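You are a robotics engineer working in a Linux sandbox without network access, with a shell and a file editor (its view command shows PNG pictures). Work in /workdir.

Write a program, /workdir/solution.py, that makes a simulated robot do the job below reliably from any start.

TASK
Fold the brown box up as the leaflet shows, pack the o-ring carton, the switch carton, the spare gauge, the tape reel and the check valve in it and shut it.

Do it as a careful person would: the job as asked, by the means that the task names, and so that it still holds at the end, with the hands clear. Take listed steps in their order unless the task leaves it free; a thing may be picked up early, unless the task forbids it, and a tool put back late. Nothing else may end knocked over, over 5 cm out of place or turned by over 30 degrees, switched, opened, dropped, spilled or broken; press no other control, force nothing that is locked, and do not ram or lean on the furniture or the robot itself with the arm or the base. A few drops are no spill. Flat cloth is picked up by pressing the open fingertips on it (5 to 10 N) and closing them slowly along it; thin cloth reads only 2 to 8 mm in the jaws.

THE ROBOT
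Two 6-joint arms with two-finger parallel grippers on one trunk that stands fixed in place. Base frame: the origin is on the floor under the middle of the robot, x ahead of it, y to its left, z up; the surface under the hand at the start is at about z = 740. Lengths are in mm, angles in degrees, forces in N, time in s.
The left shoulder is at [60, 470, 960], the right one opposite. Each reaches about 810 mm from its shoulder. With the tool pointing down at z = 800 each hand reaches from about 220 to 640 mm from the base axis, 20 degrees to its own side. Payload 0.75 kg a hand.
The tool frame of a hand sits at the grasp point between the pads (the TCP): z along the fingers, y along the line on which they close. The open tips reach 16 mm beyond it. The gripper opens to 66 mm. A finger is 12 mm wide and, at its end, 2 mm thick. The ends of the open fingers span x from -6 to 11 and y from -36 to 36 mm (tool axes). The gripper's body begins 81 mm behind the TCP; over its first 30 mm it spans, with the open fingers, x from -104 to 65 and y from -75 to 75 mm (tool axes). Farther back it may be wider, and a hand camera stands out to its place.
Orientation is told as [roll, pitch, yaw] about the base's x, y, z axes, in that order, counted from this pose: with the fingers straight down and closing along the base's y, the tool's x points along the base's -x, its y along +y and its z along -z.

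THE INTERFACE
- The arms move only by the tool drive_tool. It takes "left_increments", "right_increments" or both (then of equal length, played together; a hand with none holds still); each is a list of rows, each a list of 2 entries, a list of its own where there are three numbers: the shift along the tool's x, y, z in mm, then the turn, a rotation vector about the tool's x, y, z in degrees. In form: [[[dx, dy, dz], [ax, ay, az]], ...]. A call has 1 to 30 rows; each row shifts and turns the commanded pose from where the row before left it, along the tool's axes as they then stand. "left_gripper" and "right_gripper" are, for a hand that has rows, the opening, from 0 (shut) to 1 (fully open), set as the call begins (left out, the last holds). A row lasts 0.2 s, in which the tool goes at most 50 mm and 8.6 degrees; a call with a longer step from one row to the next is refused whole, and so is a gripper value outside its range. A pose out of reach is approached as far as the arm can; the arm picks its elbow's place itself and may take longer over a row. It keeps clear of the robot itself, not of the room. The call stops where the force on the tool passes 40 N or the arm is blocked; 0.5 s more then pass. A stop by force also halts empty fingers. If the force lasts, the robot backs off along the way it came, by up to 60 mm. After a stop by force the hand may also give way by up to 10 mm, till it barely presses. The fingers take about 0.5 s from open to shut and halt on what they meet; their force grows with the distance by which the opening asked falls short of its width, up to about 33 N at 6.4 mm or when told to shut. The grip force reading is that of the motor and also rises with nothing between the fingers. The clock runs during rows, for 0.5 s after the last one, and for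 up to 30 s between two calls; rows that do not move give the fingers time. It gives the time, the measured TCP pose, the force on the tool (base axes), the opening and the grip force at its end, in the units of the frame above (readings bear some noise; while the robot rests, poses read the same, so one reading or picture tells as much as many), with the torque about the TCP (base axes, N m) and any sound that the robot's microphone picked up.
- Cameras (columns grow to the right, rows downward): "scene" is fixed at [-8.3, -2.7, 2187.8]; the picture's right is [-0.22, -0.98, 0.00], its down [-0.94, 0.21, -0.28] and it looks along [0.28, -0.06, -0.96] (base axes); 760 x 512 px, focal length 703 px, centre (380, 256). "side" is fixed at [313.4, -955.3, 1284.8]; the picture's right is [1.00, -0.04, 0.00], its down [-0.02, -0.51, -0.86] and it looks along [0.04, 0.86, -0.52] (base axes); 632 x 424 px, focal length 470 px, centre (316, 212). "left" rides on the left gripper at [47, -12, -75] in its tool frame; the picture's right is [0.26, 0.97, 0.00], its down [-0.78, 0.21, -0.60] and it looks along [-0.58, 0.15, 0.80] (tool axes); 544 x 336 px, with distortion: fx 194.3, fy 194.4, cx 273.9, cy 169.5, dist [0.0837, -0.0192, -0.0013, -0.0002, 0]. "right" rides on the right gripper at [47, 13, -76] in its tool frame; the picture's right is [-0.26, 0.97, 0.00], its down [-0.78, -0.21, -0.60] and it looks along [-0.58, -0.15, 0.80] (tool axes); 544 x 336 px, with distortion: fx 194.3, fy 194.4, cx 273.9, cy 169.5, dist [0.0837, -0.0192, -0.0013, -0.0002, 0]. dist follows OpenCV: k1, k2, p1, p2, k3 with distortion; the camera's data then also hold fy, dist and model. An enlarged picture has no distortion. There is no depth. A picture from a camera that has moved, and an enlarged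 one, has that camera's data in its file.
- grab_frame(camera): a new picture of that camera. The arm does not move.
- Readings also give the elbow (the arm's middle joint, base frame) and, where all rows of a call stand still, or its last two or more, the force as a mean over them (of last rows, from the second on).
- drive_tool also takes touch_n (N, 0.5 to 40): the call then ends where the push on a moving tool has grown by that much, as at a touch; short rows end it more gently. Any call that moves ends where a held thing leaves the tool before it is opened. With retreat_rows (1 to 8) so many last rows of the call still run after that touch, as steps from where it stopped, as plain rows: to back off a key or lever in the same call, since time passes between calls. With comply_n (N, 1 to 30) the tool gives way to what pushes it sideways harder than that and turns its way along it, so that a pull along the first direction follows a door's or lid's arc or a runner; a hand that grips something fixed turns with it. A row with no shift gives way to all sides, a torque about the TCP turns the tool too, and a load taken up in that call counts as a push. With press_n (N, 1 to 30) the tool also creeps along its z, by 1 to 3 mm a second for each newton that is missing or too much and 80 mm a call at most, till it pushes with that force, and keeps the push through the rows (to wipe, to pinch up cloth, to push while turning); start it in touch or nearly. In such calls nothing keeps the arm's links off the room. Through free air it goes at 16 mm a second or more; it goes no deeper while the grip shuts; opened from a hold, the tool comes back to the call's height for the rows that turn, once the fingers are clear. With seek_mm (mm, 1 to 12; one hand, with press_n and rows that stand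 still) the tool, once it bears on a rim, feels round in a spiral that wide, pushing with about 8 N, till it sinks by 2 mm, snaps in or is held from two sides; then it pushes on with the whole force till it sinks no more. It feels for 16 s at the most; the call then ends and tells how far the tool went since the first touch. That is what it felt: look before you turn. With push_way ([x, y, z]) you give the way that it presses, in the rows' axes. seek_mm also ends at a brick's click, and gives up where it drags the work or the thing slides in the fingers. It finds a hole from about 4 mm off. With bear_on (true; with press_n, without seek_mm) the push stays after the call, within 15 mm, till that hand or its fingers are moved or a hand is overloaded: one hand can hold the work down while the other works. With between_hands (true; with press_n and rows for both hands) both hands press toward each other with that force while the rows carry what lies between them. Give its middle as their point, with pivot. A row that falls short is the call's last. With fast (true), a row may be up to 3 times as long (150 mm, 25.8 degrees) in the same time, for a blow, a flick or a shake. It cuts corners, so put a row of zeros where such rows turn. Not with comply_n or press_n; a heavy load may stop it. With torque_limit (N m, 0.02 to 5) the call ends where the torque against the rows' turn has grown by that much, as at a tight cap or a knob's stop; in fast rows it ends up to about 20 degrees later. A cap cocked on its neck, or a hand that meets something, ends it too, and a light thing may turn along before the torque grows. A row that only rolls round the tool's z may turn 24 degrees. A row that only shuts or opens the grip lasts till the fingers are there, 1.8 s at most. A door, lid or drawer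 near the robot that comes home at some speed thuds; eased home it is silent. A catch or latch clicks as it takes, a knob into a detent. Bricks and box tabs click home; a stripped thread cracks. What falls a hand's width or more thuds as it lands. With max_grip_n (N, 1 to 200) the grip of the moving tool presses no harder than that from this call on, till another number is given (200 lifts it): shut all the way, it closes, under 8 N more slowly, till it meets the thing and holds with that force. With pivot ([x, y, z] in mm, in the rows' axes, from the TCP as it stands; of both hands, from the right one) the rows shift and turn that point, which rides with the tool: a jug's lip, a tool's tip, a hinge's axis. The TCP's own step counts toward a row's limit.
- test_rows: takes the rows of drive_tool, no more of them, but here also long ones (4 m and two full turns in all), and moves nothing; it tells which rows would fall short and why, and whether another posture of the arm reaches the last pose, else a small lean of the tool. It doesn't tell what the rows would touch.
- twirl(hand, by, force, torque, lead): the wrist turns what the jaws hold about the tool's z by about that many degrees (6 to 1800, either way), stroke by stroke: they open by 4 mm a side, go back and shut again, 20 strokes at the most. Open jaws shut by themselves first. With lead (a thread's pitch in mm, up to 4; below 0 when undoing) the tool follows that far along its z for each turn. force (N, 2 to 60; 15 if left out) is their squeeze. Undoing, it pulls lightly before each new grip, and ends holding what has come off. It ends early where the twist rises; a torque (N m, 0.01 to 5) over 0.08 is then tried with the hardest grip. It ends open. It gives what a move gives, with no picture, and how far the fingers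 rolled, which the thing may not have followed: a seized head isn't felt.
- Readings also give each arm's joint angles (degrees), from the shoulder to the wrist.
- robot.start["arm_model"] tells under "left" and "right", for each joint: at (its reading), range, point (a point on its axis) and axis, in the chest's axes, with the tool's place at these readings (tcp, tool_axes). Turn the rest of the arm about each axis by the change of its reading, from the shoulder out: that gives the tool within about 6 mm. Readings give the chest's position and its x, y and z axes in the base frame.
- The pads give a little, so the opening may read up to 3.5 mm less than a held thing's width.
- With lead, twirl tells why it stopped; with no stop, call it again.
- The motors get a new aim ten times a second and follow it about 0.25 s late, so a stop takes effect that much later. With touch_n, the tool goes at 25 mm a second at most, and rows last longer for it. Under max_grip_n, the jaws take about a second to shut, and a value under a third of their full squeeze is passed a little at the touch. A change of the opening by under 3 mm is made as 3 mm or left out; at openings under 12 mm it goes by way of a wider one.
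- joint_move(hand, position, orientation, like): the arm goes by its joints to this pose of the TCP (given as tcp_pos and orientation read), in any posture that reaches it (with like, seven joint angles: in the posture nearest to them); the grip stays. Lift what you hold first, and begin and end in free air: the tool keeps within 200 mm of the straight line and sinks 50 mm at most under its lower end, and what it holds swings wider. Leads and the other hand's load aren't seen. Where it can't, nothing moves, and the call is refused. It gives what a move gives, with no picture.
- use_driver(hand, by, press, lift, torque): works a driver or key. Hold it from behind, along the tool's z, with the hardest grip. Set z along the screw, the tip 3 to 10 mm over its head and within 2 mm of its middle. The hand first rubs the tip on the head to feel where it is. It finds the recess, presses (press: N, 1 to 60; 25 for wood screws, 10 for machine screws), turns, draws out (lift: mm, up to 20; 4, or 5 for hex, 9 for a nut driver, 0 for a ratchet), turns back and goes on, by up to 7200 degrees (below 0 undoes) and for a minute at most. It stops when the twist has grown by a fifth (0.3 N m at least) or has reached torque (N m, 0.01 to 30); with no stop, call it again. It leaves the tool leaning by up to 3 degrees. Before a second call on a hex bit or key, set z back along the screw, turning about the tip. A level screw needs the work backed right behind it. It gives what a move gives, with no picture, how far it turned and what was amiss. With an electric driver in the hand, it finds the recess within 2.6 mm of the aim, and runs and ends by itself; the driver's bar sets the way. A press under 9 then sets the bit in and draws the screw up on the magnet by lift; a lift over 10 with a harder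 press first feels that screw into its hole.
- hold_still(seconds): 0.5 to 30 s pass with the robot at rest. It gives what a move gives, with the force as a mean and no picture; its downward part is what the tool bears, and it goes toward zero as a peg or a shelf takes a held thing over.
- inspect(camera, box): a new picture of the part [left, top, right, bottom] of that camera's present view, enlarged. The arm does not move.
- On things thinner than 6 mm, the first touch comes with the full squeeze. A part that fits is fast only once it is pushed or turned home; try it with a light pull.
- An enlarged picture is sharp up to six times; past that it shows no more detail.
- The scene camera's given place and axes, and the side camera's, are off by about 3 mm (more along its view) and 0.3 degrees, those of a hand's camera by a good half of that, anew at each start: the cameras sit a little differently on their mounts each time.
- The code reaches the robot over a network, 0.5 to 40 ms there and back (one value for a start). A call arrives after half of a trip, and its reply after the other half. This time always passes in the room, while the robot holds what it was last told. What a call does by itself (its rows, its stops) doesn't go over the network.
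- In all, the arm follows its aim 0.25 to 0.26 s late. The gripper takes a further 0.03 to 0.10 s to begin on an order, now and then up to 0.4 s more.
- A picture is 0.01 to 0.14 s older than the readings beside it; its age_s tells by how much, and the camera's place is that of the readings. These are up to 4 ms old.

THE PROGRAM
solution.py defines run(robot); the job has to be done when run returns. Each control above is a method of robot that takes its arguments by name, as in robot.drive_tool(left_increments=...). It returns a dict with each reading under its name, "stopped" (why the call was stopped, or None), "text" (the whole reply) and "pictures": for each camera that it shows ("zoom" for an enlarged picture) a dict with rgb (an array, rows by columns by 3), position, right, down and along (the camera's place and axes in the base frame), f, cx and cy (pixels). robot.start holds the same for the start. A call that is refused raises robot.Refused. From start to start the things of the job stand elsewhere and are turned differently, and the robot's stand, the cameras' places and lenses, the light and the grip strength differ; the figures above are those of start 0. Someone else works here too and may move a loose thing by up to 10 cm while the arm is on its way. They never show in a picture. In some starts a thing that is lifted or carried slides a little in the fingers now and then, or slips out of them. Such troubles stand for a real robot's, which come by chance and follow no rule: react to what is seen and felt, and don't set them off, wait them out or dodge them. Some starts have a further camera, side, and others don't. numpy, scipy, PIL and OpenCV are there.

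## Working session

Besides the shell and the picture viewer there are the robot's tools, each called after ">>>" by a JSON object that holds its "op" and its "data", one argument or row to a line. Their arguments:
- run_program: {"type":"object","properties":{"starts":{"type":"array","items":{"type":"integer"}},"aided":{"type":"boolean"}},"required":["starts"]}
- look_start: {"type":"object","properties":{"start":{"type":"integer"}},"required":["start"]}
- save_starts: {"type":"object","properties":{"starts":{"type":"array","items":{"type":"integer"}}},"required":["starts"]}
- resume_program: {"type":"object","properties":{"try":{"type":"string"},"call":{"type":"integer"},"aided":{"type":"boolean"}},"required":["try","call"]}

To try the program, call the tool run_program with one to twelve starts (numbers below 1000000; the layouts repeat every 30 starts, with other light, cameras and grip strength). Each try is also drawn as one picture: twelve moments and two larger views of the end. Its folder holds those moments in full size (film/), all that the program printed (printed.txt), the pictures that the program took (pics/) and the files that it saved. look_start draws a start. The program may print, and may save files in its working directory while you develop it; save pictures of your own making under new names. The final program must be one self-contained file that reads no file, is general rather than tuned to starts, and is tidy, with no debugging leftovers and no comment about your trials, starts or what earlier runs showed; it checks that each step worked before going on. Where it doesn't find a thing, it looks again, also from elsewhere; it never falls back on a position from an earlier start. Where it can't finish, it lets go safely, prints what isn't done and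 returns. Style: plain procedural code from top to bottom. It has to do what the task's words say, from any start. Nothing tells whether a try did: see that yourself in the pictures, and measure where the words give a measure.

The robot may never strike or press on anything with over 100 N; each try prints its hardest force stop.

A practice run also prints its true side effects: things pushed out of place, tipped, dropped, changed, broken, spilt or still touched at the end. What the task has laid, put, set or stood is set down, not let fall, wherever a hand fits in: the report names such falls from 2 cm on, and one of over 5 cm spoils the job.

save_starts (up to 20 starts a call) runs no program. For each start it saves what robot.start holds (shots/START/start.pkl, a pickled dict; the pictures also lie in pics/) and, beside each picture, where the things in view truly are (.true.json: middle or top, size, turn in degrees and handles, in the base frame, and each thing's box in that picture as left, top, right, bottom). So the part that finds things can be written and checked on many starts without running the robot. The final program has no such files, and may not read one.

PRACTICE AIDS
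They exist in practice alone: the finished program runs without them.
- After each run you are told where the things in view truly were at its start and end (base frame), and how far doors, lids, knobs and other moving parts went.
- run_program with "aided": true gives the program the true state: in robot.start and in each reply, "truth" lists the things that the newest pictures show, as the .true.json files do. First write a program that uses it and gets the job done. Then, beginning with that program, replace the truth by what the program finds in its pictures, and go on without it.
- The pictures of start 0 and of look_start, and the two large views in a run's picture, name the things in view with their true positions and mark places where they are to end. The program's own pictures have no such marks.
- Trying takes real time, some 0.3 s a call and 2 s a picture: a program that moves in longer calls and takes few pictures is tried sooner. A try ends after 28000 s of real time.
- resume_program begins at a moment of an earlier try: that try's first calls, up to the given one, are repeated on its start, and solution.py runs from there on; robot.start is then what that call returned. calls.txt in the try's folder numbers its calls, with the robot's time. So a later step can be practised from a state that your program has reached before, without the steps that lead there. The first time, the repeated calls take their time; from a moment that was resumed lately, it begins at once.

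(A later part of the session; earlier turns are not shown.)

```bash
cd /workdir; cat ops.py
```

```text
SHIFTS = {"side+": (-70, -35, 0, 35, 70), "side-": (-70, -35, 0, 35, 70), "inner": (-22, 0, 22),
          "wing+": (-45, -20, 10), "wing-": (-10, 20, 45), "flap": (-50, 0, 50)}
WIDTH = {"side+": 52.9, "side-": 52.9, "inner": 51.2, "wing+": 44.5, "wing-": 44.5, "flap": 44.5}
REST = np.zeros(3)


def sprung(angle):
    """Where a crease comes to rest after being bent this far."""
    return max(0.0, 0.58 * angle - 8)


def crease(name, shift=0.0):
    """A point on a crease, so far along it from the panel's middle; the ways out, up and along."""
    parent, point, way, _ = PANELS[name]
    R, t = placed(S.box)[parent]
    out, middle = np.array([*way, 0.0]), GRIDS[name].mean(0)
    along = np.cross(out, UP)
    place = np.array([*point, 0.0])
    return R @ (place + along * ((middle - place) @ along + shift)) + t, R @ out, R[:, 2], R @ along


def raised(pose, height=55.0):
    return (pose[0] + height * UP, *pose[1:])


def slants(shifts):
    """Ways for either hand to stand across a crease, each with how much it is disliked."""
    return [((slant / 45) ** 2 + (shift / 90) ** 2, hand, shift, slant, flip)
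            for hand in HANDS for shift in shifts for slant in range(-35, 36, 7) for flip in (1, -1)]


def others_than(name):
    return card_points(S.box, [n for n in PANELS if n not in family(name)]), 0, 12


def go(poses, grips=None):
    """Bring hands from where they wait to poses over the work."""
    drive({hand: swing(hand, raised(pose, 40)[:2]) + line((pose[0] + 40 * UP, pose[1], REST), (*pose[:2], REST), 20)
           for hand, pose in poses.items()}, {hand: pose[2] for hand, pose in poses.items()}, wait=3)


def pinch_pose(name, shift, slant, flip, angle, width):
    """One fingertip just inside a crease, the other beyond the panel's edge and turned up by an angle."""
    point, out, up, along = crease(name, shift)
    tip = point - 7 * out + (1.5 + 5 * abs(np.sin(np.radians(slant)))) * up
    T = turn(along, angle)
    return tip + T @ out * width / 2, T @ frame(turn(out, slant) @ -up, flip * out), width


def plan_pinch(name):
    def poses(hand, *way):
        flat = pinch_pose(name, *way, -2.6, 66)
        return [raised(flat), flat] + [pinch_pose(name, *way, angle, 55) for angle in (23, 46)]
    point, out = crease(name)[:2]
    overhang = shortfall(point[0] + out[0] * (WIDTH[name] + 7) - S.table.front, 3, 10)
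    options = [((slant / 10) ** 2 + (shift / 150) ** 2 + overhang, hand, shift, slant, flip) for hand in HANDS
               for shift in SHIFTS[name] for slant in (-12, -8, -4, 0, 4, 8, 12) for flip in (1, -1)]
    return ranked(options, poses, [around(), others_than(name)])[0]


def pinch(name):
    """Start a flat panel: pinch it between its edge and its crease, and roll it up."""
    cost, (hand, *way) = plan_pinch(name)
    note("pinch", name, round(cost, 2), hand, way)

    def at(angle, width, push):
        return (*pinch_pose(name, *way, angle, width)[:2], -push * UP)
    span = min(66, WIDTH[name] + 14)
    flat = -np.degrees(3 / span)
    go({hand: raised(pinch_pose(name, *way, flat, span), 30)})
    look_close(hand, low=name)
    move(hand, raised(at(flat, span, 0), 6), pace=8)
    settle(hand)
    move(hand, at(flat, span, 0), at(flat, span, 16), at(flat, span - 2, 16), pace=4)
    show(hand, "pressed")
    push = np.clip(36 - S.reply[hand + "_contact_force"][2], 16, 27)
    move(hand, at(flat, span - 3, push), wait=0)
    drive({hand: [at(flat, WIDTH[name] + 7, push)] * 6}, {hand: 25}, max_grip_n=11)
    width = opening(hand)
    show(hand, "shut %.0f" % push)
    if width > WIDTH[name] - 6:
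        push, grip = np.clip(push + 22 - S.reply[hand + "_contact_force"][2], 16, 28), S.chance.choice(GRIPS)
        steps = [at(angle, width - angle / 12, push - 9 * (angle / 46) ** 3) for angle in np.linspace(0, 46, 16)]
        try:
            move(hand, *steps, pace=6, max_grip_n=grip)
        except Trouble as trouble:
            print("The pinch ended early:", trouble)
        show(hand, "rolled %.0f G%.0f" % (push, grip))
        if opening(hand) > WIDTH[name] - 12:
            S.box[name] = 11.0 if name == "inner" else sprung(46)
    elif width > 30:
        S.box[name] = np.degrees(np.arccos((width - 7) / WIDTH[name]))
    p = S.arm[hand].goal[0]
    move(hand, (p + 3 * UP, None, REST), grip=min(66, opening(hand) + 6), pace=6, wait=0)
    move(hand, p + 10 * UP, p + 60 * UP, grip=66, pace=12, wait=0)


GRIPS = (9.0, 12.0, 15.0)


def started(name):
    """Whether a panel stands far enough off the table for a fingertip to get under it."""
    return S.box[name] > 10


def hold_pose(hand, x, y, veer, tilt, roll):
    """Shut fingers standing on the card at a place given in the box's axes."""
    p = box_point(x, y, 3 + 3 * np.sin(np.radians(tilt)))
    away = p - SHOULDER[hand]
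    return p, lean(np.degrees(np.arctan2(away[1], away[0])) + veer, tilt, roll), 0


def stands(hand, places):
    """Ways for a hand to stand on these places, each with how much it is disliked."""
    return [((tilt / 60) ** 2 + (veer / 80) ** 2, hand, x, y, veer, tilt, roll) for x, y in places
            if box_point(x, y)[0] > S.table.front + 12 for veer in (-40, -20, 0, 20, 40) for tilt in (15, 25, 35, 45) for roll in (-90, 0, 90)]


def plan_hold(hand, places, card, partner):
    """How a hand can hold the box down, clear of the card and of the other hand."""
    def poses(*option):
        return [raised(hold_pose(*option)), hold_pose(*option)]
    return ranked(stands(hand, places), poses, [around(), (card, 2, 12), (hand_points(partner), 25, 60)])[0]


def plan_pair(options, poses_of, obstacles, places, card):
    """The best way for one hand to work while the other holds the box down."""
    ways, pairs = ranked(options, poses_of, obstacles), []
    for hand in HANDS:
        for cost, way in [w for w in ways if w[1][0] == hand][:3]:
            more, hold = plan_hold(other(hand), places, card, poses_of(*way))
            pairs.append((cost + more, way, hold))
    return min(pairs, key=lambda pair: pair[0])


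def hold_down(hold, force):
    hand, (p, R, _) = hold[0], hold_pose(*hold)
    move(hand, (p + 8 * UP, R), pace=12, wait=0)
    move(hand, p, (p, R, -force * UP), pace=4)


def let_go(hand):
    p = S.arm[hand].goal[0]
    move(hand, (p, None, REST), p + 8 * UP, p + 60 * UP, pace=12, wait=0)


def between(goal, k):
    """The box, part of the way from how it is to a goal."""
    return {**S.box, **{name: S.box[name] + k * (value - S.box[name]) for name, value in goal.items()}}


def drag(x, y, yaw):
    """Slide the box over the table under the fingertips of both hands."""
    goal = {"x": x, "y": y, "yaw": S.box["yaw"] + wrap(yaw - S.box["yaw"])}
    front = HANDS[int(np.cos(np.radians(S.box["yaw"])) > 0)]

    def spot(k, place):
        R, t = placed(between(goal, k))["base"]
        return R @ [*place, 0] + t

    def poses(hand, *hold):
        p, R, _ = hold_pose(hand, *hold)
        return [(p + spot(k, hold[:2]) - spot(0, hold[:2]) + z * UP, R, 0) for k, z in ((0, 55), (0, 0), (0.5, 0), (1, 0))]
    holds = {}
    for hand, ys in ((front, (-30, -60) if S.box["front"] > 5 else (-60, -110)), (other(front), (220, 265))):
        options = [(dislike + (y == ys[0]) / 2, hand, x, y, *way) for dislike, _, x, y, *way in stands(hand, [(0, y) for y in ys])]
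        holds[hand] = ranked(options, poses, [around(), (card_points(S.box), 2, 12)])[0][1]
    note("drag", np.array(list(goal.values())), holds)
    go({hand: raised(hold_pose(*hold), 40) for hand, hold in holds.items()})
    paths = {}
    for hand, hold in holds.items():
        p, R, _ = hold_pose(*hold)
        way = [p + spot(k, hold[1:3]) - spot(0, hold[1:3]) for k in np.linspace(0, 1, 21)]
        paths[hand] = [(p, R, -7 * UP)] + [(b, R, 2.8 * unit(b - a) - 7 * UP) for a, b in zip(way, way[1:])]
    drive({hand: route(hand, [path[0][0] + 6 * UP], 12) for hand, path in paths.items()}, wait=0)
    drive({hand: route(hand, [path[0][0], path[0]], 4) for hand, path in paths.items()}, wait=1)
    drive({hand: route(hand, path[1:], 30) for hand, path in paths.items()})

    def lack(hand):
        return (paths[hand][-1][0] - where(hand)[0]) * [1, 1, 0]
    for _ in range(3):
        note("   lack", lack("left"), lack("right"), angles())
        if max(np.linalg.norm(lack(hand)) for hand in HANDS) > 4:
            drive({hand: route(hand, [S.arm[hand].goal[0] + np.clip(lack(hand), -20, 20)], 6) for hand in HANDS})
    ends = {hand: paths[hand][-1][0] - lack(hand) for hand in HANDS}
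    drive({hand: route(hand, [(p, None, -7 * UP), (p, None, REST), p + 8 * UP, p + 60 * UP], 12) for hand, p in ends.items()}, wait=0)
    S.box.update(goal)


def bend_pose(name, box, shift, slant, flip, lap):
    """The outer finger behind a panel of the box as it would stand, lapping the panel's edge."""
    _, point, way, _ = PANELS[name]
    R, t = placed(box)[name]
    way, middle = np.array([*way, 0.0]), GRIDS[name].mean(0)
    along, out = np.cross(way, UP), placed(box)["base"][0] @ way
    edge = R @ (np.array([*point, -1.5]) + along * (middle @ along + shift) + WIDTH[name] * way) + t
    tip = edge - lap * (UP if R @ way @ out > 0 else R @ way)
    tip[2] = max(tip[2], TABLE + 4) + 5 * abs(np.sin(np.radians(slant)))
    return tip - 33 * out, frame(turn(out, slant) @ -UP, flip * out), 66


def plan_bend(name, goal):
    root = next(iter(goal))
    states = [between(goal, k) for k in np.linspace(0, 1, 5)]
    card = np.vstack([card_points(box) for box in states])
    y0 = 0 if PANELS[root][0] == "base" else 215
    places = [(x, y0 + y) for x in (-60, 0, 60) for y in (-60, 60)]

    def poses(hand, *way):
        path = [bend_pose(name, box, *way, 10) for box in states]
        return [raised(path[0])] + path
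    return plan_pair(slants(SHIFTS[name]), poses, [around(), others_than(root)], places, card)


def bend(name, goal):
    """With the box held down, push a panel by its edge till the creases stand at the goal's angles."""
    cost, (hand, *way), hold = plan_bend(name, goal)
    note("bend", name, round(cost, 2), hand, way, hold)
    root = next(iter(goal))
    go({hand: raised(bend_pose(name, S.box, *way, 0), 25), hold[0]: raised(hold_pose(*hold), 60)})
    look_close(hand, low=name)
    hold_down(hold, 15)
    hinge, out, _, along = crease(root)

    def at(k, lap, effort=1.0):
        box = between(goal, k)
        p, R, _ = bend_pose(name, box, *way, lap)
        arm = p + 33 * out - hinge
        arm -= (arm @ along) * along
        push = (1.0 * box[root] + 15) * np.cross(along, arm) / (arm @ arm) - 2.2 * max(0.0, unit(arm) @ out) * out
        return p, R, effort * push
    lap = min(14, bend_pose(name, S.box, 0, 0, 1, 0)[0][2] - TABLE - 3)
    p, R, _ = at(0, lap)
    move(hand, (p + 7 * out + 25 * UP, R), p + 7 * out, pace=8)
    move(hand, at(0, lap, 0), *[at(k, lap) for k in np.linspace(0, 0.5, 16)], pace=4)
    move(hand, *[at(k, lap) for k in np.linspace(0.5, 1, 16)], pace=4)
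    high = np.inf
    for _ in range(4):
        p, R, push = S.arm[hand].goal
        before, high = high, where(hand)[0][2] - p[2]
        show(hand, "press %.1f" % push[2])
        if high < 1 or push[2] < -22 or before - 0.8 < high < 6:
            break
        move(hand, (p, R, push - min(7.0, 2.5 * high) * UP))
    move(hand, *[at(k, lap, max(0.0, 2.5 * k - 1.5)) for k in np.linspace(1, 0.35, 10)], pace=8, wait=0)
    move(hand, S.arm[hand].goal[0] + 5 * out, S.arm[hand].goal[0] + 5 * out + 50 * UP, pace=12, wait=0)
    let_go(hold[0])
    S.box.update({crease: sprung(angle) for crease, angle in goal.items()})


def ear_pose(name, hand, veer, tilt, flip, angle, width):
    """Fingers astride an ear that stands at an angle, leaning along it away from their shoulder."""
    side = PANELS[name][0]
    sx, sy = np.sign(GRIDS[name].mean(0)[:2])
    R, t = placed({**S.box, name: angle, side: 90})[name]
    p = R @ [sx * 132, sy * (83.25 + 46), 0] + t
    across = placed({**S.box, name: max(angle, -15), side: 90})[name][0][:, 2]
    away = p - SHOULDER[hand]
    z = lean(np.degrees(np.arctan2(away[1], away[0])) + veer, tilt)[:, 2]
    return p, frame(z - (z @ across) * across, flip * across), width


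def plan_ear(name, far):
    def poses(*way):
        first = ear_pose(name, *way, S.box[name], 36)
        return [raised(first), first] + [ear_pose(name, *way, angle, 11) for angle in np.linspace(max(S.box[name], -15), far, 9)]
    options = [((tilt / 30) ** 2, hand, veer, tilt, flip) for hand in HANDS
               for veer, tilt in [(0, 0)] + [(v, t) for v in (-40, 0, 40) for t in (12, 24)] for flip in (1, -1)]
    card = np.vstack([card_points({**S.box, name: angle}) for angle in (S.box[name], 60, 120)])
    return plan_pair(options, poses, [around(), others_than(PANELS[name][0])], [(x, y) for x in (-55, 0, 55) for y in (-55, 0, 55)], card)


def fold_ear(name, far):
    """With the box held down, take an ear between the fingers and turn it well past square so that it stays."""
    cost, way, hold = plan_ear(name, far)
    hand, side = way[0], PANELS[name][0]
    note("ear", name, round(cost, 2), way, hold)

    def at(angle, effort):
        return (*ear_pose(name, *way, angle, 0)[:2], effort * placed({**S.box, name: angle})[name][0][:, 2])
    lie = crease(side)[1] * 45 * np.cos(np.radians(S.box[side]))
    p, R, _ = at(S.box[name], 0)
    go({hand: (p + lie + 50 * UP, R, 36), hold[0]: raised(hold_pose(*hold), 70)})
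    look_close(hand)
    hold_down(hold, 12)
    p, R, _ = at(S.box[name], 0)
    first = max(S.box[name], -15)
    move(hand, (p + lie + 25 * UP, R), p + lie, at(first, 0), pace=8, wait=1)
    move(hand, grip=5.5, wait=7)
    show(hand, "forked")
    move(hand, *[at(angle, np.clip(angle / 150, 0.2, 0.5)) for angle in np.linspace(first, far, 26)], pace=8)
    snap("far", 150, hand)
    move(hand, *[at(angle, 0) for angle in np.linspace(far, 88, 12)], pace=8, wait=0)
    p = S.arm[hand].goal[0]
    move(hand, grip=16, wait=2)
    move(hand, p + 6 * UP, p + 60 * UP, pace=12, wait=0)
    let_go(hold[0])
    S.box.update({name: sprung(far), side: 90.0})


def squeeze_pose(name, tilt, flip, angle, gap):
    """One finger behind an ear that stands at an angle, the other so far outside the side wall."""
    sx, sy = np.sign(GRIDS[name].mean(0)[:2])
    inside, along = 47 * np.sin(np.radians(angle)) + 1.5, 47 * np.cos(np.radians(angle))
    width, across = min(66, inside + 1.5 + gap), unit(box_point(1, 0) - box_point(0, 0))
    p = box_point(sx * (101.5 - inside + width / 2), sy * (83.25 + along + 10 + max(0.0, -sy * tilt) / 4), 32)
    return p, turn(across, -tilt) @ frame(-UP, flip * across), width


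def plan_squeeze(name):
    def poses(hand, *way):
        path = [squeeze_pose(name, *way, angle, gap) for angle, gap in ((50, 20), (120, 20), (175, 0))]
        return [raised(path[0])] + path
    options = [((tilt / 25) ** 2, hand, tilt, flip) for hand in HANDS for tilt in range(-24, 25, 8) for flip in (1, -1)]
    card = np.vstack([card_points({**S.box, name: angle}) for angle in (90, 130)])
    return plan_pair(options, poses, [around(), others_than(PANELS[name][0])], [(x, y) for x in (-55, 0, 55) for y in (-55, 0, 55)], card)


def squeeze_ear(name):
    """With the box held down, squeeze an ear flat against its side wall, so that it comes to rest square."""
    cost, (hand, *way), hold = plan_squeeze(name)
    note("squeeze", name, round(cost, 2), hand, way, hold)
    first = S.box[name] - 25
    go({hand: raised(squeeze_pose(name, *way, first, 30), 50), hold[0]: raised(hold_pose(*hold), 70)})
    look_close(hand)
    hold_down(hold, 12)
    move(hand, *[squeeze_pose(name, *way, angle, 30)[:2] for angle in np.linspace(first, 120, 8)], pace=8, wait=0)
    for angle, gap in ((128, 16), (136, 11), (145, 7), (154, 4), (164, 2), (178, 0), (165, 0), (152, 0), (138, 0), (120, 0), (85, 2)):
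        p, R, width = squeeze_pose(name, *way, angle, gap)
        move(hand, (p, R), pace=5, grip=width, wait=7 if width < 12 else 1, max_grip_n=10)
        if angle in (145, 178, 120):
            snap(str(angle), 150, hand)
    move(hand, squeeze_pose(name, *way, 75, 12)[0], grip=squeeze_pose(name, *way, 75, 12)[2], pace=5)
    let_go(hand)
    let_go(hold[0])
    S.box[name] = 93.0


# How the front wall rolls: the angles of its three creases, the hand's tilt, and how far from the edge it pushes.
ROLL = np.array([(0, 0, 11, 40, 15), (20, 4, 20, 40, 15), (58, 11, 27, 40, 20), (89, 20, 35, 40, 36),
                 (91, 62, 37, 38, 36), (91, 92, 42, 18, 20), (91, 95, 61, 0, 13)], float)


def roll_state(k):
    *angles, tilt, lap = (np.interp(k, range(len(ROLL)), column) for column in ROLL.T)
    return {**S.box, **{name: max(angle, S.box[name]) for name, angle in zip(("front", "rim", "inner"), angles)}}, tilt, lap


def roll_pose(shift, slant, flip, k, width=None, gap=6):
    """The inner finger on the inner wall's outer face and, without a width, the outer one so far behind the front wall."""
    box, tilt, lap = roll_state(k)
    R, t = placed(box)["inner"]
    hinge, out, _, along = crease("front")
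    T, wall = turn(along, -tilt), -R[:, 1]
    back = turn(along, 22 - tilt) @ UP
    edge = R @ [shift, -197.5, -1.5] + t
    tip = edge - 15 * back + 2 * T @ out if np.cross(wall, back) @ along > 0 else edge - lap * wall
    tip -= back * min(0.0, tip[2] - TABLE - 3)
    if width is None:
        inward = placed(box)["front"][0][:, 2]
        width = min(60.0, gap - ((tip - hinge) @ inward + 1.5) / (T @ out @ inward))
    return tip + T @ out * width / 2, T @ frame(turn(out, slant) @ -UP, flip * out), width, R[:, 2]


def plan_roll():
    def poses(hand, *way):
        path = [roll_pose(*way, k, width)[:3] for k, width in ((0, 0), (1, 0), (2, 40), (3, 40), (4, None), (5, None), (6, None))]
        return [raised(path[0])] + path
    card = np.vstack([card_points(roll_state(k)[0]) for k in (0, 3, 4)])
    options = [((slant / 6) ** 2 + (shift / 60) ** 2, hand, shift, slant, flip)
               for hand in HANDS for shift in (-20, 0, 20) for slant in (-12, -6, 0, 6, 12) for flip in (1, -1)]
    return plan_pair(options, poses, [around(), others_than("front")], [(x, y) for x in (-40, 0, 40) for y in (30, 60)], card)


def roll_front():
    """With the box held down, raise the front wall, roll the inner wall over the ears and squeeze its tabs home."""
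    cost, (hand, *way), hold = plan_roll()
    note("roll", round(cost, 2), hand, way, hold)
    out, fresh = crease("front")[1], S.box["front"] < 25

    def at(k, width, effort=1.0, gap=6):
        p, R, _, push = roll_pose(*way, k, width, gap)
        return p, R, effort * (np.interp(k, (2, 3, 4, 5), (1, 3, 3, 0.5)) * push - 2.0 * max(0.0, 1 - k / 2) * out)
    p, R, _ = at(0, 0) if fresh else at(2, 44)
    go({hand: (p + 10 * out + 40 * UP, R, 0 if fresh else 44), hold[0]: raised(hold_pose(*hold), 70)})
    look_close(hand, low="inner" if fresh else "front")
    hold_down(hold, 15)
    if fresh:
        p, R, _ = at(0, 0)
        move(hand, (p + 10 * out + 20 * UP, R), p + 10 * out, pace=8)
        move(hand, at(0, 0, 0), *[at(k, 0) for k in np.linspace(0, 1.6, 20)], pace=4)
        for k, width in ((1.7, 10), (1.8, 20), (1.9, 30), (2, 40)):
            move(hand, at(k, width), pace=8, grip=width, wait=1)
        snap("open", 150, hand)
        move(hand, *[at(k, 40) for k in np.linspace(2, 3, 16)], pace=5)
        snap("3", 150, hand)
    else:
        for k in (2, 2.25, 2.5, 2.75, 3):
            move(hand, at(k, None, 0, 0), pace=5, grip=roll_pose(*way, k, None, 0)[2], wait=1)
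            snap("again", 150, hand)
    for k in (3.3, 3.6, 4, 4.33, 4.67, 5, 5.33, 5.67, 6):
        move(hand, at(k, None), pace=4, grip=roll_pose(*way, k)[2], wait=1)
        if k in (3.6, 4, 5, 6):
            snap(str(k), 150, hand)
    S.box.update(front=51.0, rim=54.0, inner=60.0, **dict.fromkeys(("side+", "side-", "front ear+", "front ear-"), 90.0))
    move(hold[0], (None, None, -9 * UP), wait=0)
    seat_tabs(hand, *at(6, None)[:2], roll_pose(*way, 6)[2] + 8)
    let_go(hand)
    let_go(hold[0])


def seat_tabs(hand, p, R, width):
    """Squeeze the inner wall against the front wall, draw it down into the slots and press on the rim."""
    hinge, out = crease("front")[:2]
    p = np.array([*p[:2], TABLE + 12])
    move(hand, (p + 2 * out, R, -2 * UP), pace=4, grip=width)
    snap("low", 150, hand)
    show(other(hand), "holder")
    p += out * ((hinge - 3.4 * out - p) @ out)
    for _ in range(7):
        move(hand, (p + UP, None, REST), pace=3, grip=0, wait=7, max_grip_n=200)
        snap("shut", 150, hand)
        if opening(hand) < 9.6:
            break
        move(hand, p - 4 * UP, grip=opening(hand) + 4, wait=3)
    show(other(hand), "holder")
    move(hand, wait=5, max_grip_n=5)
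    snap("eased", 150, hand)
    move(hand, (p - 3 * UP, None, -8 * UP), pace=2)
    snap("drawn", 150, hand)
    move(hand, (p - 6 * UP, None, -14 * UP), pace=2)
    snap("drawn", 150, hand)
    move(hand, (p - 6 * UP, None, REST), grip=24, wait=3, max_grip_n=200)
    snap("freed", 150, hand)
    move(hand, p + 61 * UP, pace=10, wait=0)
    rim = box_point(0, -81, 57)
    move(hand, rim + 12 * UP, grip=0, wait=5)
    settle(hand)
    move(hand, rim, (rim, None, -22 * UP), pace=3)
    show(hand, "rim")
```

```bash
cd /workdir; cat lid.py pack.py dev.py
```

```text
# How the lid comes over: the angles of the back wall and of the lid's crease, and how far from that it is pushed.
SWING = np.array([(0, 0, 125), (42, 24, 120), (70, 29, 80), (90, 38, 40), (90, 64, 40), (90, 80, 40), (90, 90, 40)], float)


def lid_state(k, flap=None):
    back, lid = (np.interp(k, range(len(SWING)), [S.box[name], *column[1:]]) for name, column in zip(("back", "lid"), SWING.T))
    return {**S.box, "back": back, "lid": lid, "flap": S.box["flap"] if flap is None else flap}


def front_hand():
    return HANDS[int(np.cos(np.radians(S.box["yaw"])) > 0)]


def clash(poses, boxes, skip):
    """How near a hand comes to the card, other than the panels it is to touch, as both move."""
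    names = [name for name in PANELS if name not in skip]
    return shortfall(min(room(pose, card_points(box, names)) for pose, box in zip(poses, boxes)), 0, 10)


def poke_pose(name, box, spot, way, veer, tilt, roll):
    """Shut fingertips on a spot of a panel's outer face, leaning toward the box's back (1) or front (-1)."""
    R, t = placed(box)[name]
    axes = lean(S.box["yaw"] + 90 * way + veer, tilt, roll)
    tip = R @ [*spot, -1.5] + t + axes @ (np.tanh(4 * R[:, 2] @ axes) * [-5.5, -2, 0])
    while name == "lid" and room((tip, axes, 0), np.linspace((-30, 302.5, 0), (30, 302.5, 0), 13) @ R.T + t) < 1:
        tip -= R[:, 2]
    return tip + max(0.0, TABLE + 18 - tip[2]) * UP, axes, 0


def rim_pose(*way):
    return poke_pose("rim", S.box, (0, -145), 1, *way)


def push_pose(k, *way):
    return poke_pose("lid", lid_state(k), (0, 139.6 + np.interp(k, range(len(SWING)), SWING[:, 2])), -1, *way)


def tuck_pose(k, flap, *way):
    return poke_pose("flap", lid_state(k, flap), (0, 325), 1, *way)


def plan_lid():
    """How one hand holds the rim and tucks the flap in, and how the other pushes the lid over."""
    pushes, tucks = (0, 1, 2, 3, 4, 6), ((4, None), (4, 115), (5, 105))

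    def push_poses(hand, *way):
        return [push_pose(k, *way) for k in pushes]

    def tuck_poses(hand, *way):
        return [tuck_pose(*state, *way) for state in tucks] + [rim_pose(*way)]
    leans = [(veer, tilt, roll) for veer in (-30, -15, 0, 15, 30) for tilt in (50, 57) for roll in (0, 180)]
    push = ranked([((way[0] / 40) ** 2 + clash(push_poses(0, *way), map(lid_state, pushes), ["lid", "flap"]), other(front_hand()), *way)
                   for way in leans], push_poses, [around()])[0]
    tuck = ranked([((way[0] / 30) ** 2 + clash(tuck_poses(0, *way), [lid_state(*state) for state in tucks], ["flap", *family("front")]), front_hand(), *way)
                   for way in leans], tuck_poses, [around()])[0]
    return push[0] + tuck[0], push[1], tuck[1]


def hold_rim(hand, *way):
    p, R, _ = rim_pose(*way)
    move(hand, (p + 8 * UP, R), pace=10)
    settle(hand)
    move(hand, p, (p, R, -12 * UP), pace=4)


def flap_pose(shift, slant, lag, flip, k):
    """Fingers astride the flap as the lid is lifted; they lag behind its turn by so many degrees."""
    R, t = placed(lid_state(k, S.box["flap"] - lag * k))["flap"]
    return R @ [shift, 329, 0] + t, frame(turn(R[:, 2], slant) @ -R[:, 1], flip * R[:, 2]), 10


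def lift_lid():
    """With the box held by its rim, take the lid by its flap and lift it so that it stays off the table."""
    def poses(hand, *way):
        p, R, _ = flap_pose(*way, 0)
        return [(p - 40 * R[:, 2], R, 30)] + [flap_pose(*way, k) for k in (0, 0.5, 1)]
    options = [((slant / 40) ** 2 + (shift / 50) ** 2 + (lag / 25) ** 2, other(front_hand()), shift, slant, lag, flip)
               for shift in (-30, 0, 30) for slant in (-30, -15, 0, 15, 30) for lag in (0, 7, 14, 21) for flip in (1, -1)]
    (cost, (hand, *way)), hold = ranked(options, poses, [around()])[0], plan_lid()[2]
    note("lift", round(cost, 2), hand, way, hold)
    go({hand: poses(hand, *way)[0], hold[0]: raised(rim_pose(*hold[1:]), 30)})
    look_close(*HANDS)
    hold_rim(*hold)
    move(hand, flap_pose(*way, 0)[:2], pace=8)
    move(hand, grip=0, wait=7, max_grip_n=10)
    snap("grip", 250, hand)
    move(hand, *[flap_pose(*way, k)[:2] for k in np.linspace(0, 1, 20)], pace=10)
    snap("up", 250, hand)
    move(hand, *[flap_pose(*way, k)[:2] for k in np.linspace(1, 0.4, 10)], pace=10)
    move(hand, grip=30, wait=3)
    p, R, _ = S.arm[hand].goal
    move(hand, p - 50 * R[:, 2], pace=12, wait=0)
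    let_go(hold[0])
    S.box.update(lid_state(0.35))


def shut_lid():
    """Push the lid over, guide its flap in behind the front wall and press it shut."""
    cost, (back, *push_way), (front, *tuck_way) = plan_lid()
    note("lid", round(cost, 2), push_way, tuck_way)
    rear = unit(box_point(0, 1) - box_point(0, 0))

    def push(k, force=0.0):
        return (*push_pose(k, *push_way)[:2], force * placed(lid_state(k))["lid"][0][:, 2])

    def tuck(k, flap, gap=0.0):
        (p, R, _), inward = tuck_pose(k, flap, *tuck_way), placed(lid_state(k, flap))["flap"][0][:, 2]
        return p - gap * inward, R, (flap - S.box["flap"]) / 20 * inward
    p, R, _ = push(0)
    p -= min(8.0, p[2] - TABLE - 18) * UP
    go({back: (p + 80 * rear + 20 * UP, R, 0), front: raised(rim_pose(*tuck_way), 30)})
    look_close(front)
    hold_rim(front, *tuck_way)
    move(back, p + 80 * rear, p, pace=10)
    snap("under", 250, back)
    for k in (1, 2, 3, 4):
        move(back, *[push(j, 0.4 * j) for j in np.linspace(k - 1, k, 10)], pace=7)
        snap("push", 220, back)
    p = S.arm[front].goal[0]
    move(front, (p, None, REST), p + 6 * UP, p + 10 * UP - 45 * rear, tuck(4, S.box["flap"], 25), tuck(4, S.box["flap"], 10), pace=8)
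    settle(front)
    snap("near", 150, front)
    move(front, *[tuck(4, flap) for flap in np.linspace(S.box["flap"], 115, 12)], pace=4)
    snap("tucked", 150, front)
    show(back)
    steps = np.linspace(0, 1, 10)
    drive({front: route(front, [tuck(4 + j, 115 - 10 * j) for j in steps], 5), back: route(back, [push(4 + j, 2) for j in steps], 5)})
    snap("in", 150, front)
    p, R, _ = S.arm[front].goal
    move(front, (p - 50 * R[:, 2], R, REST), pace=8, wait=0)
    snap("left", 150, back)
    move(back, *[push(k, 2) for k in np.linspace(5, 6, 6)], push(6, 8), pace=4)
    snap("pressed", 150, back)
    let_go(back)
    snap("end", 150, back)
    S.box.update(lid_state(6, 90), **{"wing+": 90, "wing-": 90})


def grip_pose(name, place, floor, flip, tilt, side, twist, gap):
    """Fingers astride a thing, so far apart from it; leaning along it by tilt and across it by side."""
    _, width, height = THINGS[name][0]
    across = rot_z(np.radians(place[2] + twist + flip))[:, 1]
    R = turn(np.cross(across, UP), side) @ turn(across, tilt) @ frame(-UP, across)
    width = min(66, width + gap + (0 if name in ("tape reel", "spare gauge") else 0.4 * abs(twist)))
    low = 4 + abs(R[2]) @ [5.5, width / 2, 0]
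    return np.array([*place[:2], TABLE + floor + height / 2]) + R[:, 2] * (height / 2 - low) / -R[2, 2], R, width


def grips(name, exact):
    """Ways to grip a thing, each with how much it is disliked; exact ones tell how it lies in the fingers."""
    x, y, yaw = S.things[name]
    twists = {"tape reel": range(0, 180, 15), "spare gauge": (-30, -15, 0, 15, 30)}.get(name, (0,) if exact else (-25, 0, 25))
    price = {"tape reel": 0, "spare gauge": 1 / 60}.get(name, 1 / 18)
    return [((tilt / 35) ** 2 + (side / 9) ** 2 + (price * twist) ** 2, hand, flip, tilt, side, twist)
            for hand in HANDS if np.linalg.norm(SHOULDER[hand][:2] - (x, y)) < 760
            for flip in (0, 180) for tilt in (-40, -30, -20, -10, 0, 10, 20, 30, 40) for side in (-8, 0, 8) for twist in twists]


def plan_carry(name, targets, exact):
    """The best way to take a thing to one of some places (dislike, x, y, yaw): cost, hand, grip, place."""
    obstacles, start = [around(name), (card_points(S.box), 1, 8)], S.things[name]

    def taking(hand, *way):
        pose = grip_pose(name, start, floor, *way, 26)
        return [raised(pose, 70), raised(pose, 35), pose]
    floor, best = floor_at(start), (np.inf, None, None, None)
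    for cost, (hand, flip, tilt, side, twist) in ranked(grips(name, exact), taking, obstacles, 4)[:12]:
        def putting(hand, x, y, yaw):
            pose = grip_pose(name, (x, y, yaw - twist), 3, flip, tilt, 0, twist, 8)
            return [raised(pose, 70), raised(pose, 35), pose]
        more, (_, x, y, yaw) = ranked([(dislike, hand, *place) for dislike, *place in targets], putting, obstacles)[0]
        best = min(best, (cost + more, hand, (flip, tilt, side, twist), (x, y, yaw - twist)), key=lambda b: b[0])
    return best


def carry(name, plan, height):
    """Take a thing up and set it down elsewhere; False if it was not where it had been seen, or got away."""
    _, hand, (flip, tilt, side, twist), target = plan
    width, floor = THINGS[name][0][1], floor_at(S.things[name])
    note("carry", name, round(plan[0], 2), hand, plan[2], np.array(target))
    p, R, gap = grip_pose(name, S.things[name], floor, flip, tilt, side, twist, 26)
    park([other(hand)])
    go({hand: (p - 30 * R[:, 2] + 40 * UP, R, 66)})
    found = refine(hand_view(hand), name, (0, *S.things[name]), 25)
    shift, spin = np.subtract(found[1:3], S.things[name][:2]), (found[3] - S.things[name][2] + 90) % 180 - 90
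    note("  seen", round(found[0], 2), shift, spin)
    if found[0] < 0.6 or np.linalg.norm(shift) > 15 or abs(spin) > 20:
        del S.things[name]
        return False
    place = (*found[1:3], S.things.pop(name)[2] + spin)
    p, R, gap = grip_pose(name, place, floor, flip, tilt, side, twist, 26)
    move(hand, (p + 30 * UP, R), pace=12, grip=gap)
    settle(hand)
    move(hand, p, pace=6)
    settle(hand, 1.5, 1)
    move(hand, grip=0, wait=7, max_grip_n=16)
    show(hand, "gripped")

    def holding():
        return width - 6 < opening(hand) < gap - 3
    if holding():
        q, Q, _ = grip_pose(name, target, floor_at(target), flip, tilt, 0, twist, 0)
        move(hand, p + 10 * UP, p + height * UP, pace=10, wait=0)
        way = swing(hand, (q + height * UP, Q), 3)
        drive({hand: [(np.array([*point[:2], p[2] + height]), axes, push) for point, axes, push in way]}, wait=3)
        show(hand, "over")
    if not holding():
        move(hand, grip=gap, wait=3, max_grip_n=200)
        rise(hand)
        return False
    settle(hand)
    move(hand, q + 15 * UP, pace=10, wait=0)
    move(hand, q, (q, None, -2 * UP), pace=4)
    show(hand, "down")
    move(hand, (q, None, REST), grip=min(66, width + 8), wait=4)
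    move(hand, q + 25 * UP, pace=8, wait=0)
    rise(hand)
    S.things[name] = target
    return True


def footprint(boxes):
    """The faces of the hull round the blank as it lies in these ways."""
    corners = [np.array(PANELS[name][3]) @ R[:2, :2].T + t[:2] for box in boxes for name, (R, t) in placed(box).items()]
    return ConvexHull(np.vstack(corners)).equations


def free_places(name, zone):
    """Places where a thing can wait outside a zone, lying along the line to the nearer shoulder."""
    grid = np.mgrid[280:641:30, -580:581:20].reshape(2, -1).T.astype(float)
    apart = np.min([np.linalg.norm(grid - place[:2], axis=1) for n, place in S.things.items() if n != name] + [np.full(len(grid), 200.0)], 0)
    margins, places = np.column_stack([(grid @ zone[:, :2].T + zone[:, 2]).max(1), apart, inland(*grid.T)]), []
    for (x, y), (clear, apart, edge) in zip(grid, margins):
        away = [x, y] - SHOULDER[HANDS[int(y < 0)]][:2]
        dislike = (shortfall(clear, 70, 110) + shortfall(apart, 75, 110) + shortfall(edge, 35, 70)
                   + ((np.linalg.norm(away) - 400) / 200) ** 2 + np.hypot(*np.subtract((x, y), S.things[name][:2])) / 500)
        places += [(dislike, x, y, np.degrees(np.arctan2(away[1], away[0])) + flip) for flip in (0, 180)]
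    return sorted(places)[:12]


def box_places(name):
    """Places in the box for a thing, in the row that is nearer to the hand on its side."""
    group, across = ROWS[name]
    length = 56 if name == "spare gauge" else THINGS[name][0][0]
    rows = (73 - length / 2, length / 2 - 62)
    row = rows[int((group == "left") != (np.cos(np.radians(S.box["yaw"])) > 0))]
    others, places = around(name)[0], []
    for x, y, flip in [(x, y, flip) for y in rows for x in across + np.arange(-96, 97, 6) for flip in (1, -1)]:
        place = (*box_point(x, y - 7 * flip * (name == "spare gauge"))[:2], S.box["yaw"] + 90 * flip)
        if abs(x) + THINGS[name][0][1] / 2 < 76:
            gap = cKDTree(others).query(body(name, *place))[0].min()
            places.append((abs(x - across) / 12 + 3 * (y != row) + shortfall(gap, 4, 9), *place))
    return sorted(places)[:8]


ROWS = {"tape reel": ("left", -36), "o-ring carton": ("left", 38), "spare gauge": ("right", -46),
        "switch carton": ("right", 6), "check valve": ("right", 52)}
import pickle,json,time
np.set_printoptions(precision=1,suppress=True,linewidth=170)
TR={}
def heard(r):
    for t in r.get('truth',[]): TR[t['name']]=t
    for l in r['text'].split('\n'):
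        if not l.startswith(('time_s','left_','right_','chest','left joints allow','right joints allow','taken','stops so far')) and 'times;' not in l: print('  !!',l[:200])
SHORT={'right side':'side+','left side':'side-','right front ear':'front ear+','left front ear':'front ear-','right back ear':'back ear+','left back ear':'back ear-','front wall':'front','wall top':'rim','inner wall':'inner','back wall':'back','lid':'lid','lid flap':'flap','right lid wing':'wing+','left lid wing':'wing-'}
AB=lambda n:''.join(w[0] for w in n[:-1].split()).upper()+n[-1] if n[-1] in '+-' else n
def true_angles(): return {SHORT[n[10:]]:t['now'] for n,t in TR.items() if 'now' in t}
LAST={}
def angles():
    ta=true_angles(); b=TR.get('brown box'); r=' '.join('%s=%.0f'%(AB(n),a) for n,a in ta.items() if abs(a-LAST.get(n,0))>.9); LAST.update({n:a for n,a in ta.items() if abs(a-LAST.get(n,0))>.9})
    if b:
        v=np.r_[b['centre'],b['yaw']]
        if abs(wrap(v-LAST.get('b',0))).max()>.9: LAST['b']=v; r+=' box %s'%v
    return r
def show(h,tag=''):
    p,R=where(h); b=TR.get('brown box',{}); g=S.arm[h].goal
    print(tag,h[0],'d',p-g[0],'rot',np.degrees(rotvec(R@g[1].T)),'F',np.array(S.reply.get(h+'_mean force',S.reply[h+'_contact_force'])),'w',S.reply[h+'_gripper_width'],S.reply[h+'_grasp_force'],'|',angles())
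def proj(pic,P):
    D=np.asarray(P,float)-np.asarray(pic['position']); z=D@pic['along']
    return pic['cx']+pic['f']*(D@pic['right'])/z,pic['cy']+pic['f']*(D@pic['down'])/z
CAMS={}
def zoom(cam,P,half):
    if cam not in CAMS: CAMS[cam]=S.robot.start['pictures'].get(cam) or S.robot.grab_frame(camera=cam)['pictures'][cam]
    pic=CAMS[cam]; P=np.array(P,float); u,v=proj(pic,P); w=pic['f']*half/np.linalg.norm(P-pic['position']); H,W=pic['rgb'].shape[:2]
    r=S.robot.inspect(camera=cam,box=[int(max(0,u-w)),int(max(0,v-w*.67)),int(min(W,u+w)),int(min(H,v+w*.67))]); heard(r)
    return r['pictures']['zoom']
NS=[0]
SNAPS=False
def snap(tag,half=170,hand=None,force=False):
    if not (SNAPS or force) or 'side' not in S.robot.start['pictures'] and 'side' not in CAMS: return show(hand,tag) if hand else None
    NS[0]+=1; im=np.ascontiguousarray(zoom('side',(S.arm[hand].goal[0]+box_point(0,0,30))/2 if hand else box_point(0,0,30),half)['rgb'][...,::-1]); im=cv2.resize(im,(600,400),interpolation=cv2.INTER_AREA)
    cv2.putText(im,tag,(4,18),0,.6,(0,0,255),2); cv2.imwrite('snap%02d.png'%NS[0],im)
    if hand: show(hand,tag)
    else: print(tag,angles())
def overlay(view,camera,box,reach=3,scale=None):
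    scale=scale or (2 if view.picture['rgb'].shape[1]<600 else 1)
    im=view.picture['rgb'].copy(); im[np.isnan(view.card),2]+=40
    im=cv2.resize(im,None,fx=scale,fy=scale,interpolation=cv2.INTER_CUBIC); poses=placed(box)
    for name,(R,t) in poses.items():
        P=np.c_[np.array(PANELS[name][3],float),np.zeros(len(PANELS[name][3]))]; P[:,2]=1.5*np.sign((camera[1]-t)@R[:,2])
        P=np.concatenate([np.linspace(a,b,14) for a,b in zip(P,np.roll(P,-1,0))])@R.T+t
        ok=((P-camera[1])@camera[0][:,2]>20)&(first_hit(poses,camera[1],P,name)>.97)
        px=(project(view.picture,camera,P)+.5)*scale-.5
        for a,b,o,o2 in zip(px,px[1:],ok,ok[1:]):
            if o and o2 and abs(a).max()<5000 and abs(b).max()<5000: cv2.line(im,tuple((a*16).astype(int)),tuple((b*16).astype(int)),(0,255,0),1,cv2.LINE_AA,4)
    for name,local,px,n in find_edges(view,camera,poses,reach):
        for p in px: cv2.circle(im,tuple(((p+.5)*scale-.5).round().astype(int)),1,(255,0,0),-1)
    return im
def sheet(ims,cols,name='v/a.png',width=None):
    if width: ims=[cv2.resize(i,(width,int(i.shape[0]*width/i.shape[1])),interpolation=cv2.INTER_AREA) for i in ims]
    h=max(i.shape[0] for i in ims); w=max(i.shape[1] for i in ims); out=np.zeros((h*-(-len(ims)//cols),w*cols,3),np.uint8)
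    for k,i in enumerate(ims): out[k//cols*h:k//cols*h+i.shape[0],k%cols*w:k%cols*w+i.shape[1]]=i
    cv2.imwrite(name,out[...,::-1])
NV=[0]
def seen(views,cameras,slack=None,agree=None):
    NV[0]+=1; pickle.dump((S.box,true_angles(),[(v.hand,c) for v,c in zip(views,cameras)],S.robot.n),open('look%02d.pkl'%NV[0],'wb')); sheet([overlay(v,c,S.box) for v,c in zip(views,cameras)],min(3,len(views)),'look%02d.jpg'%NV[0],660)
    b=TR.get('brown box'); ta=true_angles()
    if b: print('look%02d'%NV[0],''.join((v.hand or 's')[0] for v in views),sum(agree.values()) if agree else '',np.concatenate([np.zeros(0)]+[k for v,k in zip(views,slack.reshape(-1,6)) if v.hand]) if slack is not None else '','err',np.array([S.box['x']-b['centre'][0],S.box['y']-b['centre'][1],wrap(S.box['yaw']-b['yaw'])]),' '.join('%s=%.0f(%.0f)'%(AB(n),S.box[n],ta.get(n,0)) for n in list(PANELS)[1:] if abs(S.box[n]-ta.get(n,0))>3.5))
TIMES={}
def times(): print('TIME',{k:(v[0],round(v[1]),v[2]) for k,v in TIMES.items()},'cpu %.0f'%time.process_time())
class Counted:
    def __init__(s,robot,n=0): s.r,s.n,s.start,s.Refused=robot,n,robot.start,robot.Refused
    def __getattr__(s,k):
        def f(**a):
            t=time.time(); r=getattr(s.r,k)(**a); s.n+=1
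            e=TIMES.setdefault(k+a.get('camera','')[:1],[0,0,0]); e[0]+=1; e[1]+=time.time()-t; e[2]+=len(a.get('left_increments') or a.get('right_increments') or []); return r
        return f
def save(tag):
    d=dict(vars(S)); r=d.pop('robot'); pickle.dump((d,TR,CAMS,r.n),open(f'state_{tag}.pkl','wb')); print('== saved',tag,'at call',r.n)
def load(robot,run,tag):
    d,t,c,n=pickle.load(open(f'/workdir/runs/{run}/state_{tag}.pkl','rb')); vars(S).update(d); TR.update(t); CAMS.update(c); S.robot=Counted(robot,n); S.clicks=0; S.setbacks=0; S.chance=np.random.default_rng(1); angles()

def true_place(n):
    t=TR[n]; c=np.array(t['centre'][:2],float); yaw=t['yaw']
    if n=='spare gauge': c=c+7.5*rot_z(np.radians(yaw))[:2,1]; yaw-=90
    return (*c,yaw)
def true_things(): S.things={n:true_place(n) for n in THINGS if n in TR}
def seen_things():
    if TR: print('things',' '.join('%s %s%s'%(n[:2],np.array(S.things[n]).round().astype(int),(np.array(S.things[n][:2])-true_place(n)[:2]).round().astype(int) if n in TR else '') if n in S.things else n[:2]+' MISSING' for n in THINGS))
def note(*a): print(*a)
def why(hand,poses):
    solved=[inverse(hand,p,R) for p,R,_ in poses]; q=np.array([s[0] for s in solved])
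    c=np.vstack([p+(lambda c:c[c[:,2]<-1])(hand_solid(w)[1])@R.T for p,R,w in poses])
    return 'span %.0f lift %.0f pitch %.0f..%.0f r4 %.0f..%.0f r6 %.0f..%.0f jump %.0f plat %.0f tab %.0f'%(max(s[1] for s in solved),q[:,1].max(),q[:,4].min(),q[:,4].max(),q[:,3].min(),q[:,3].max(),q[:,5].min(),q[:,5].max(),abs(np.diff(q,axis=0)).max(),np.maximum(c[:,0]-175,c[:,2]-855).min(),c[:,2].min()-TABLE)

def play(robot,first=0,last=99,run=None,tag=None):
    import traceback
    if run: load(robot,run,tag or 's%d'%(first-1))
    else: S.reply=robot.start; note_mounts(robot.start); heard(robot.start); begin(Counted(robot))
    t0=time.time()
    for k,(what,step) in list(enumerate(STEPS))[first:last+1]:
        try: step()
        except Exception as e:
            print(traceback.format_exc(limit=-3)); print('FAILED',what,e); save('f%d'%k); snap('fail',220,force=True); return
        print('#### done',what,'t=%.0f real %.0f'%(S.reply['time_s'],time.time()-t0),' '.join('%s=%.0f'%(AB(n),a) for n,a in true_angles().items() if abs(a)>1)); save('s%d'%k)
    times(); print('END',' '.join('%s=%.0f'%(AB(n),a) for n,a in true_angles().items() if abs(a)>1))

def probe(hand,name,tag):
    keep=(dict(S.box),S.offset[hand].copy(),S.arm[hand].goal); pr=globals()['print']; globals()['print']=lambda *a:None
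    S.box[name]=S.box[name] or .01
    def tips():
        p,R=where(hand); point,out,up,along=crease(name); y=R[:,1]*np.sign(R[:,1]@out)*opening(hand)/2
        return np.array([[(p+k*y-point)@out,(p+k*y)[2]-TABLE] for k in (-1,1)]).ravel()
    a=tips(); fit_box([hand_view(hand)],{'x':6,'y':6,'yaw':2,name:3},(14,10,6,4,3)); b=tips(); globals()['print']=pr
    print('   probe',tag,'look%02d'%NV[0],'read',a,'seen',b,'angle %.1f'%S.box[name]); show(hand,'   '+tag); S.box,S.offset[hand],S.arm[hand].goal=keep
say=print
def print(*a):
    with open('log.txt','a') as f: say(*a,file=f)
    if str(a[0]).startswith(('FAILED','END')): say(*a)
```

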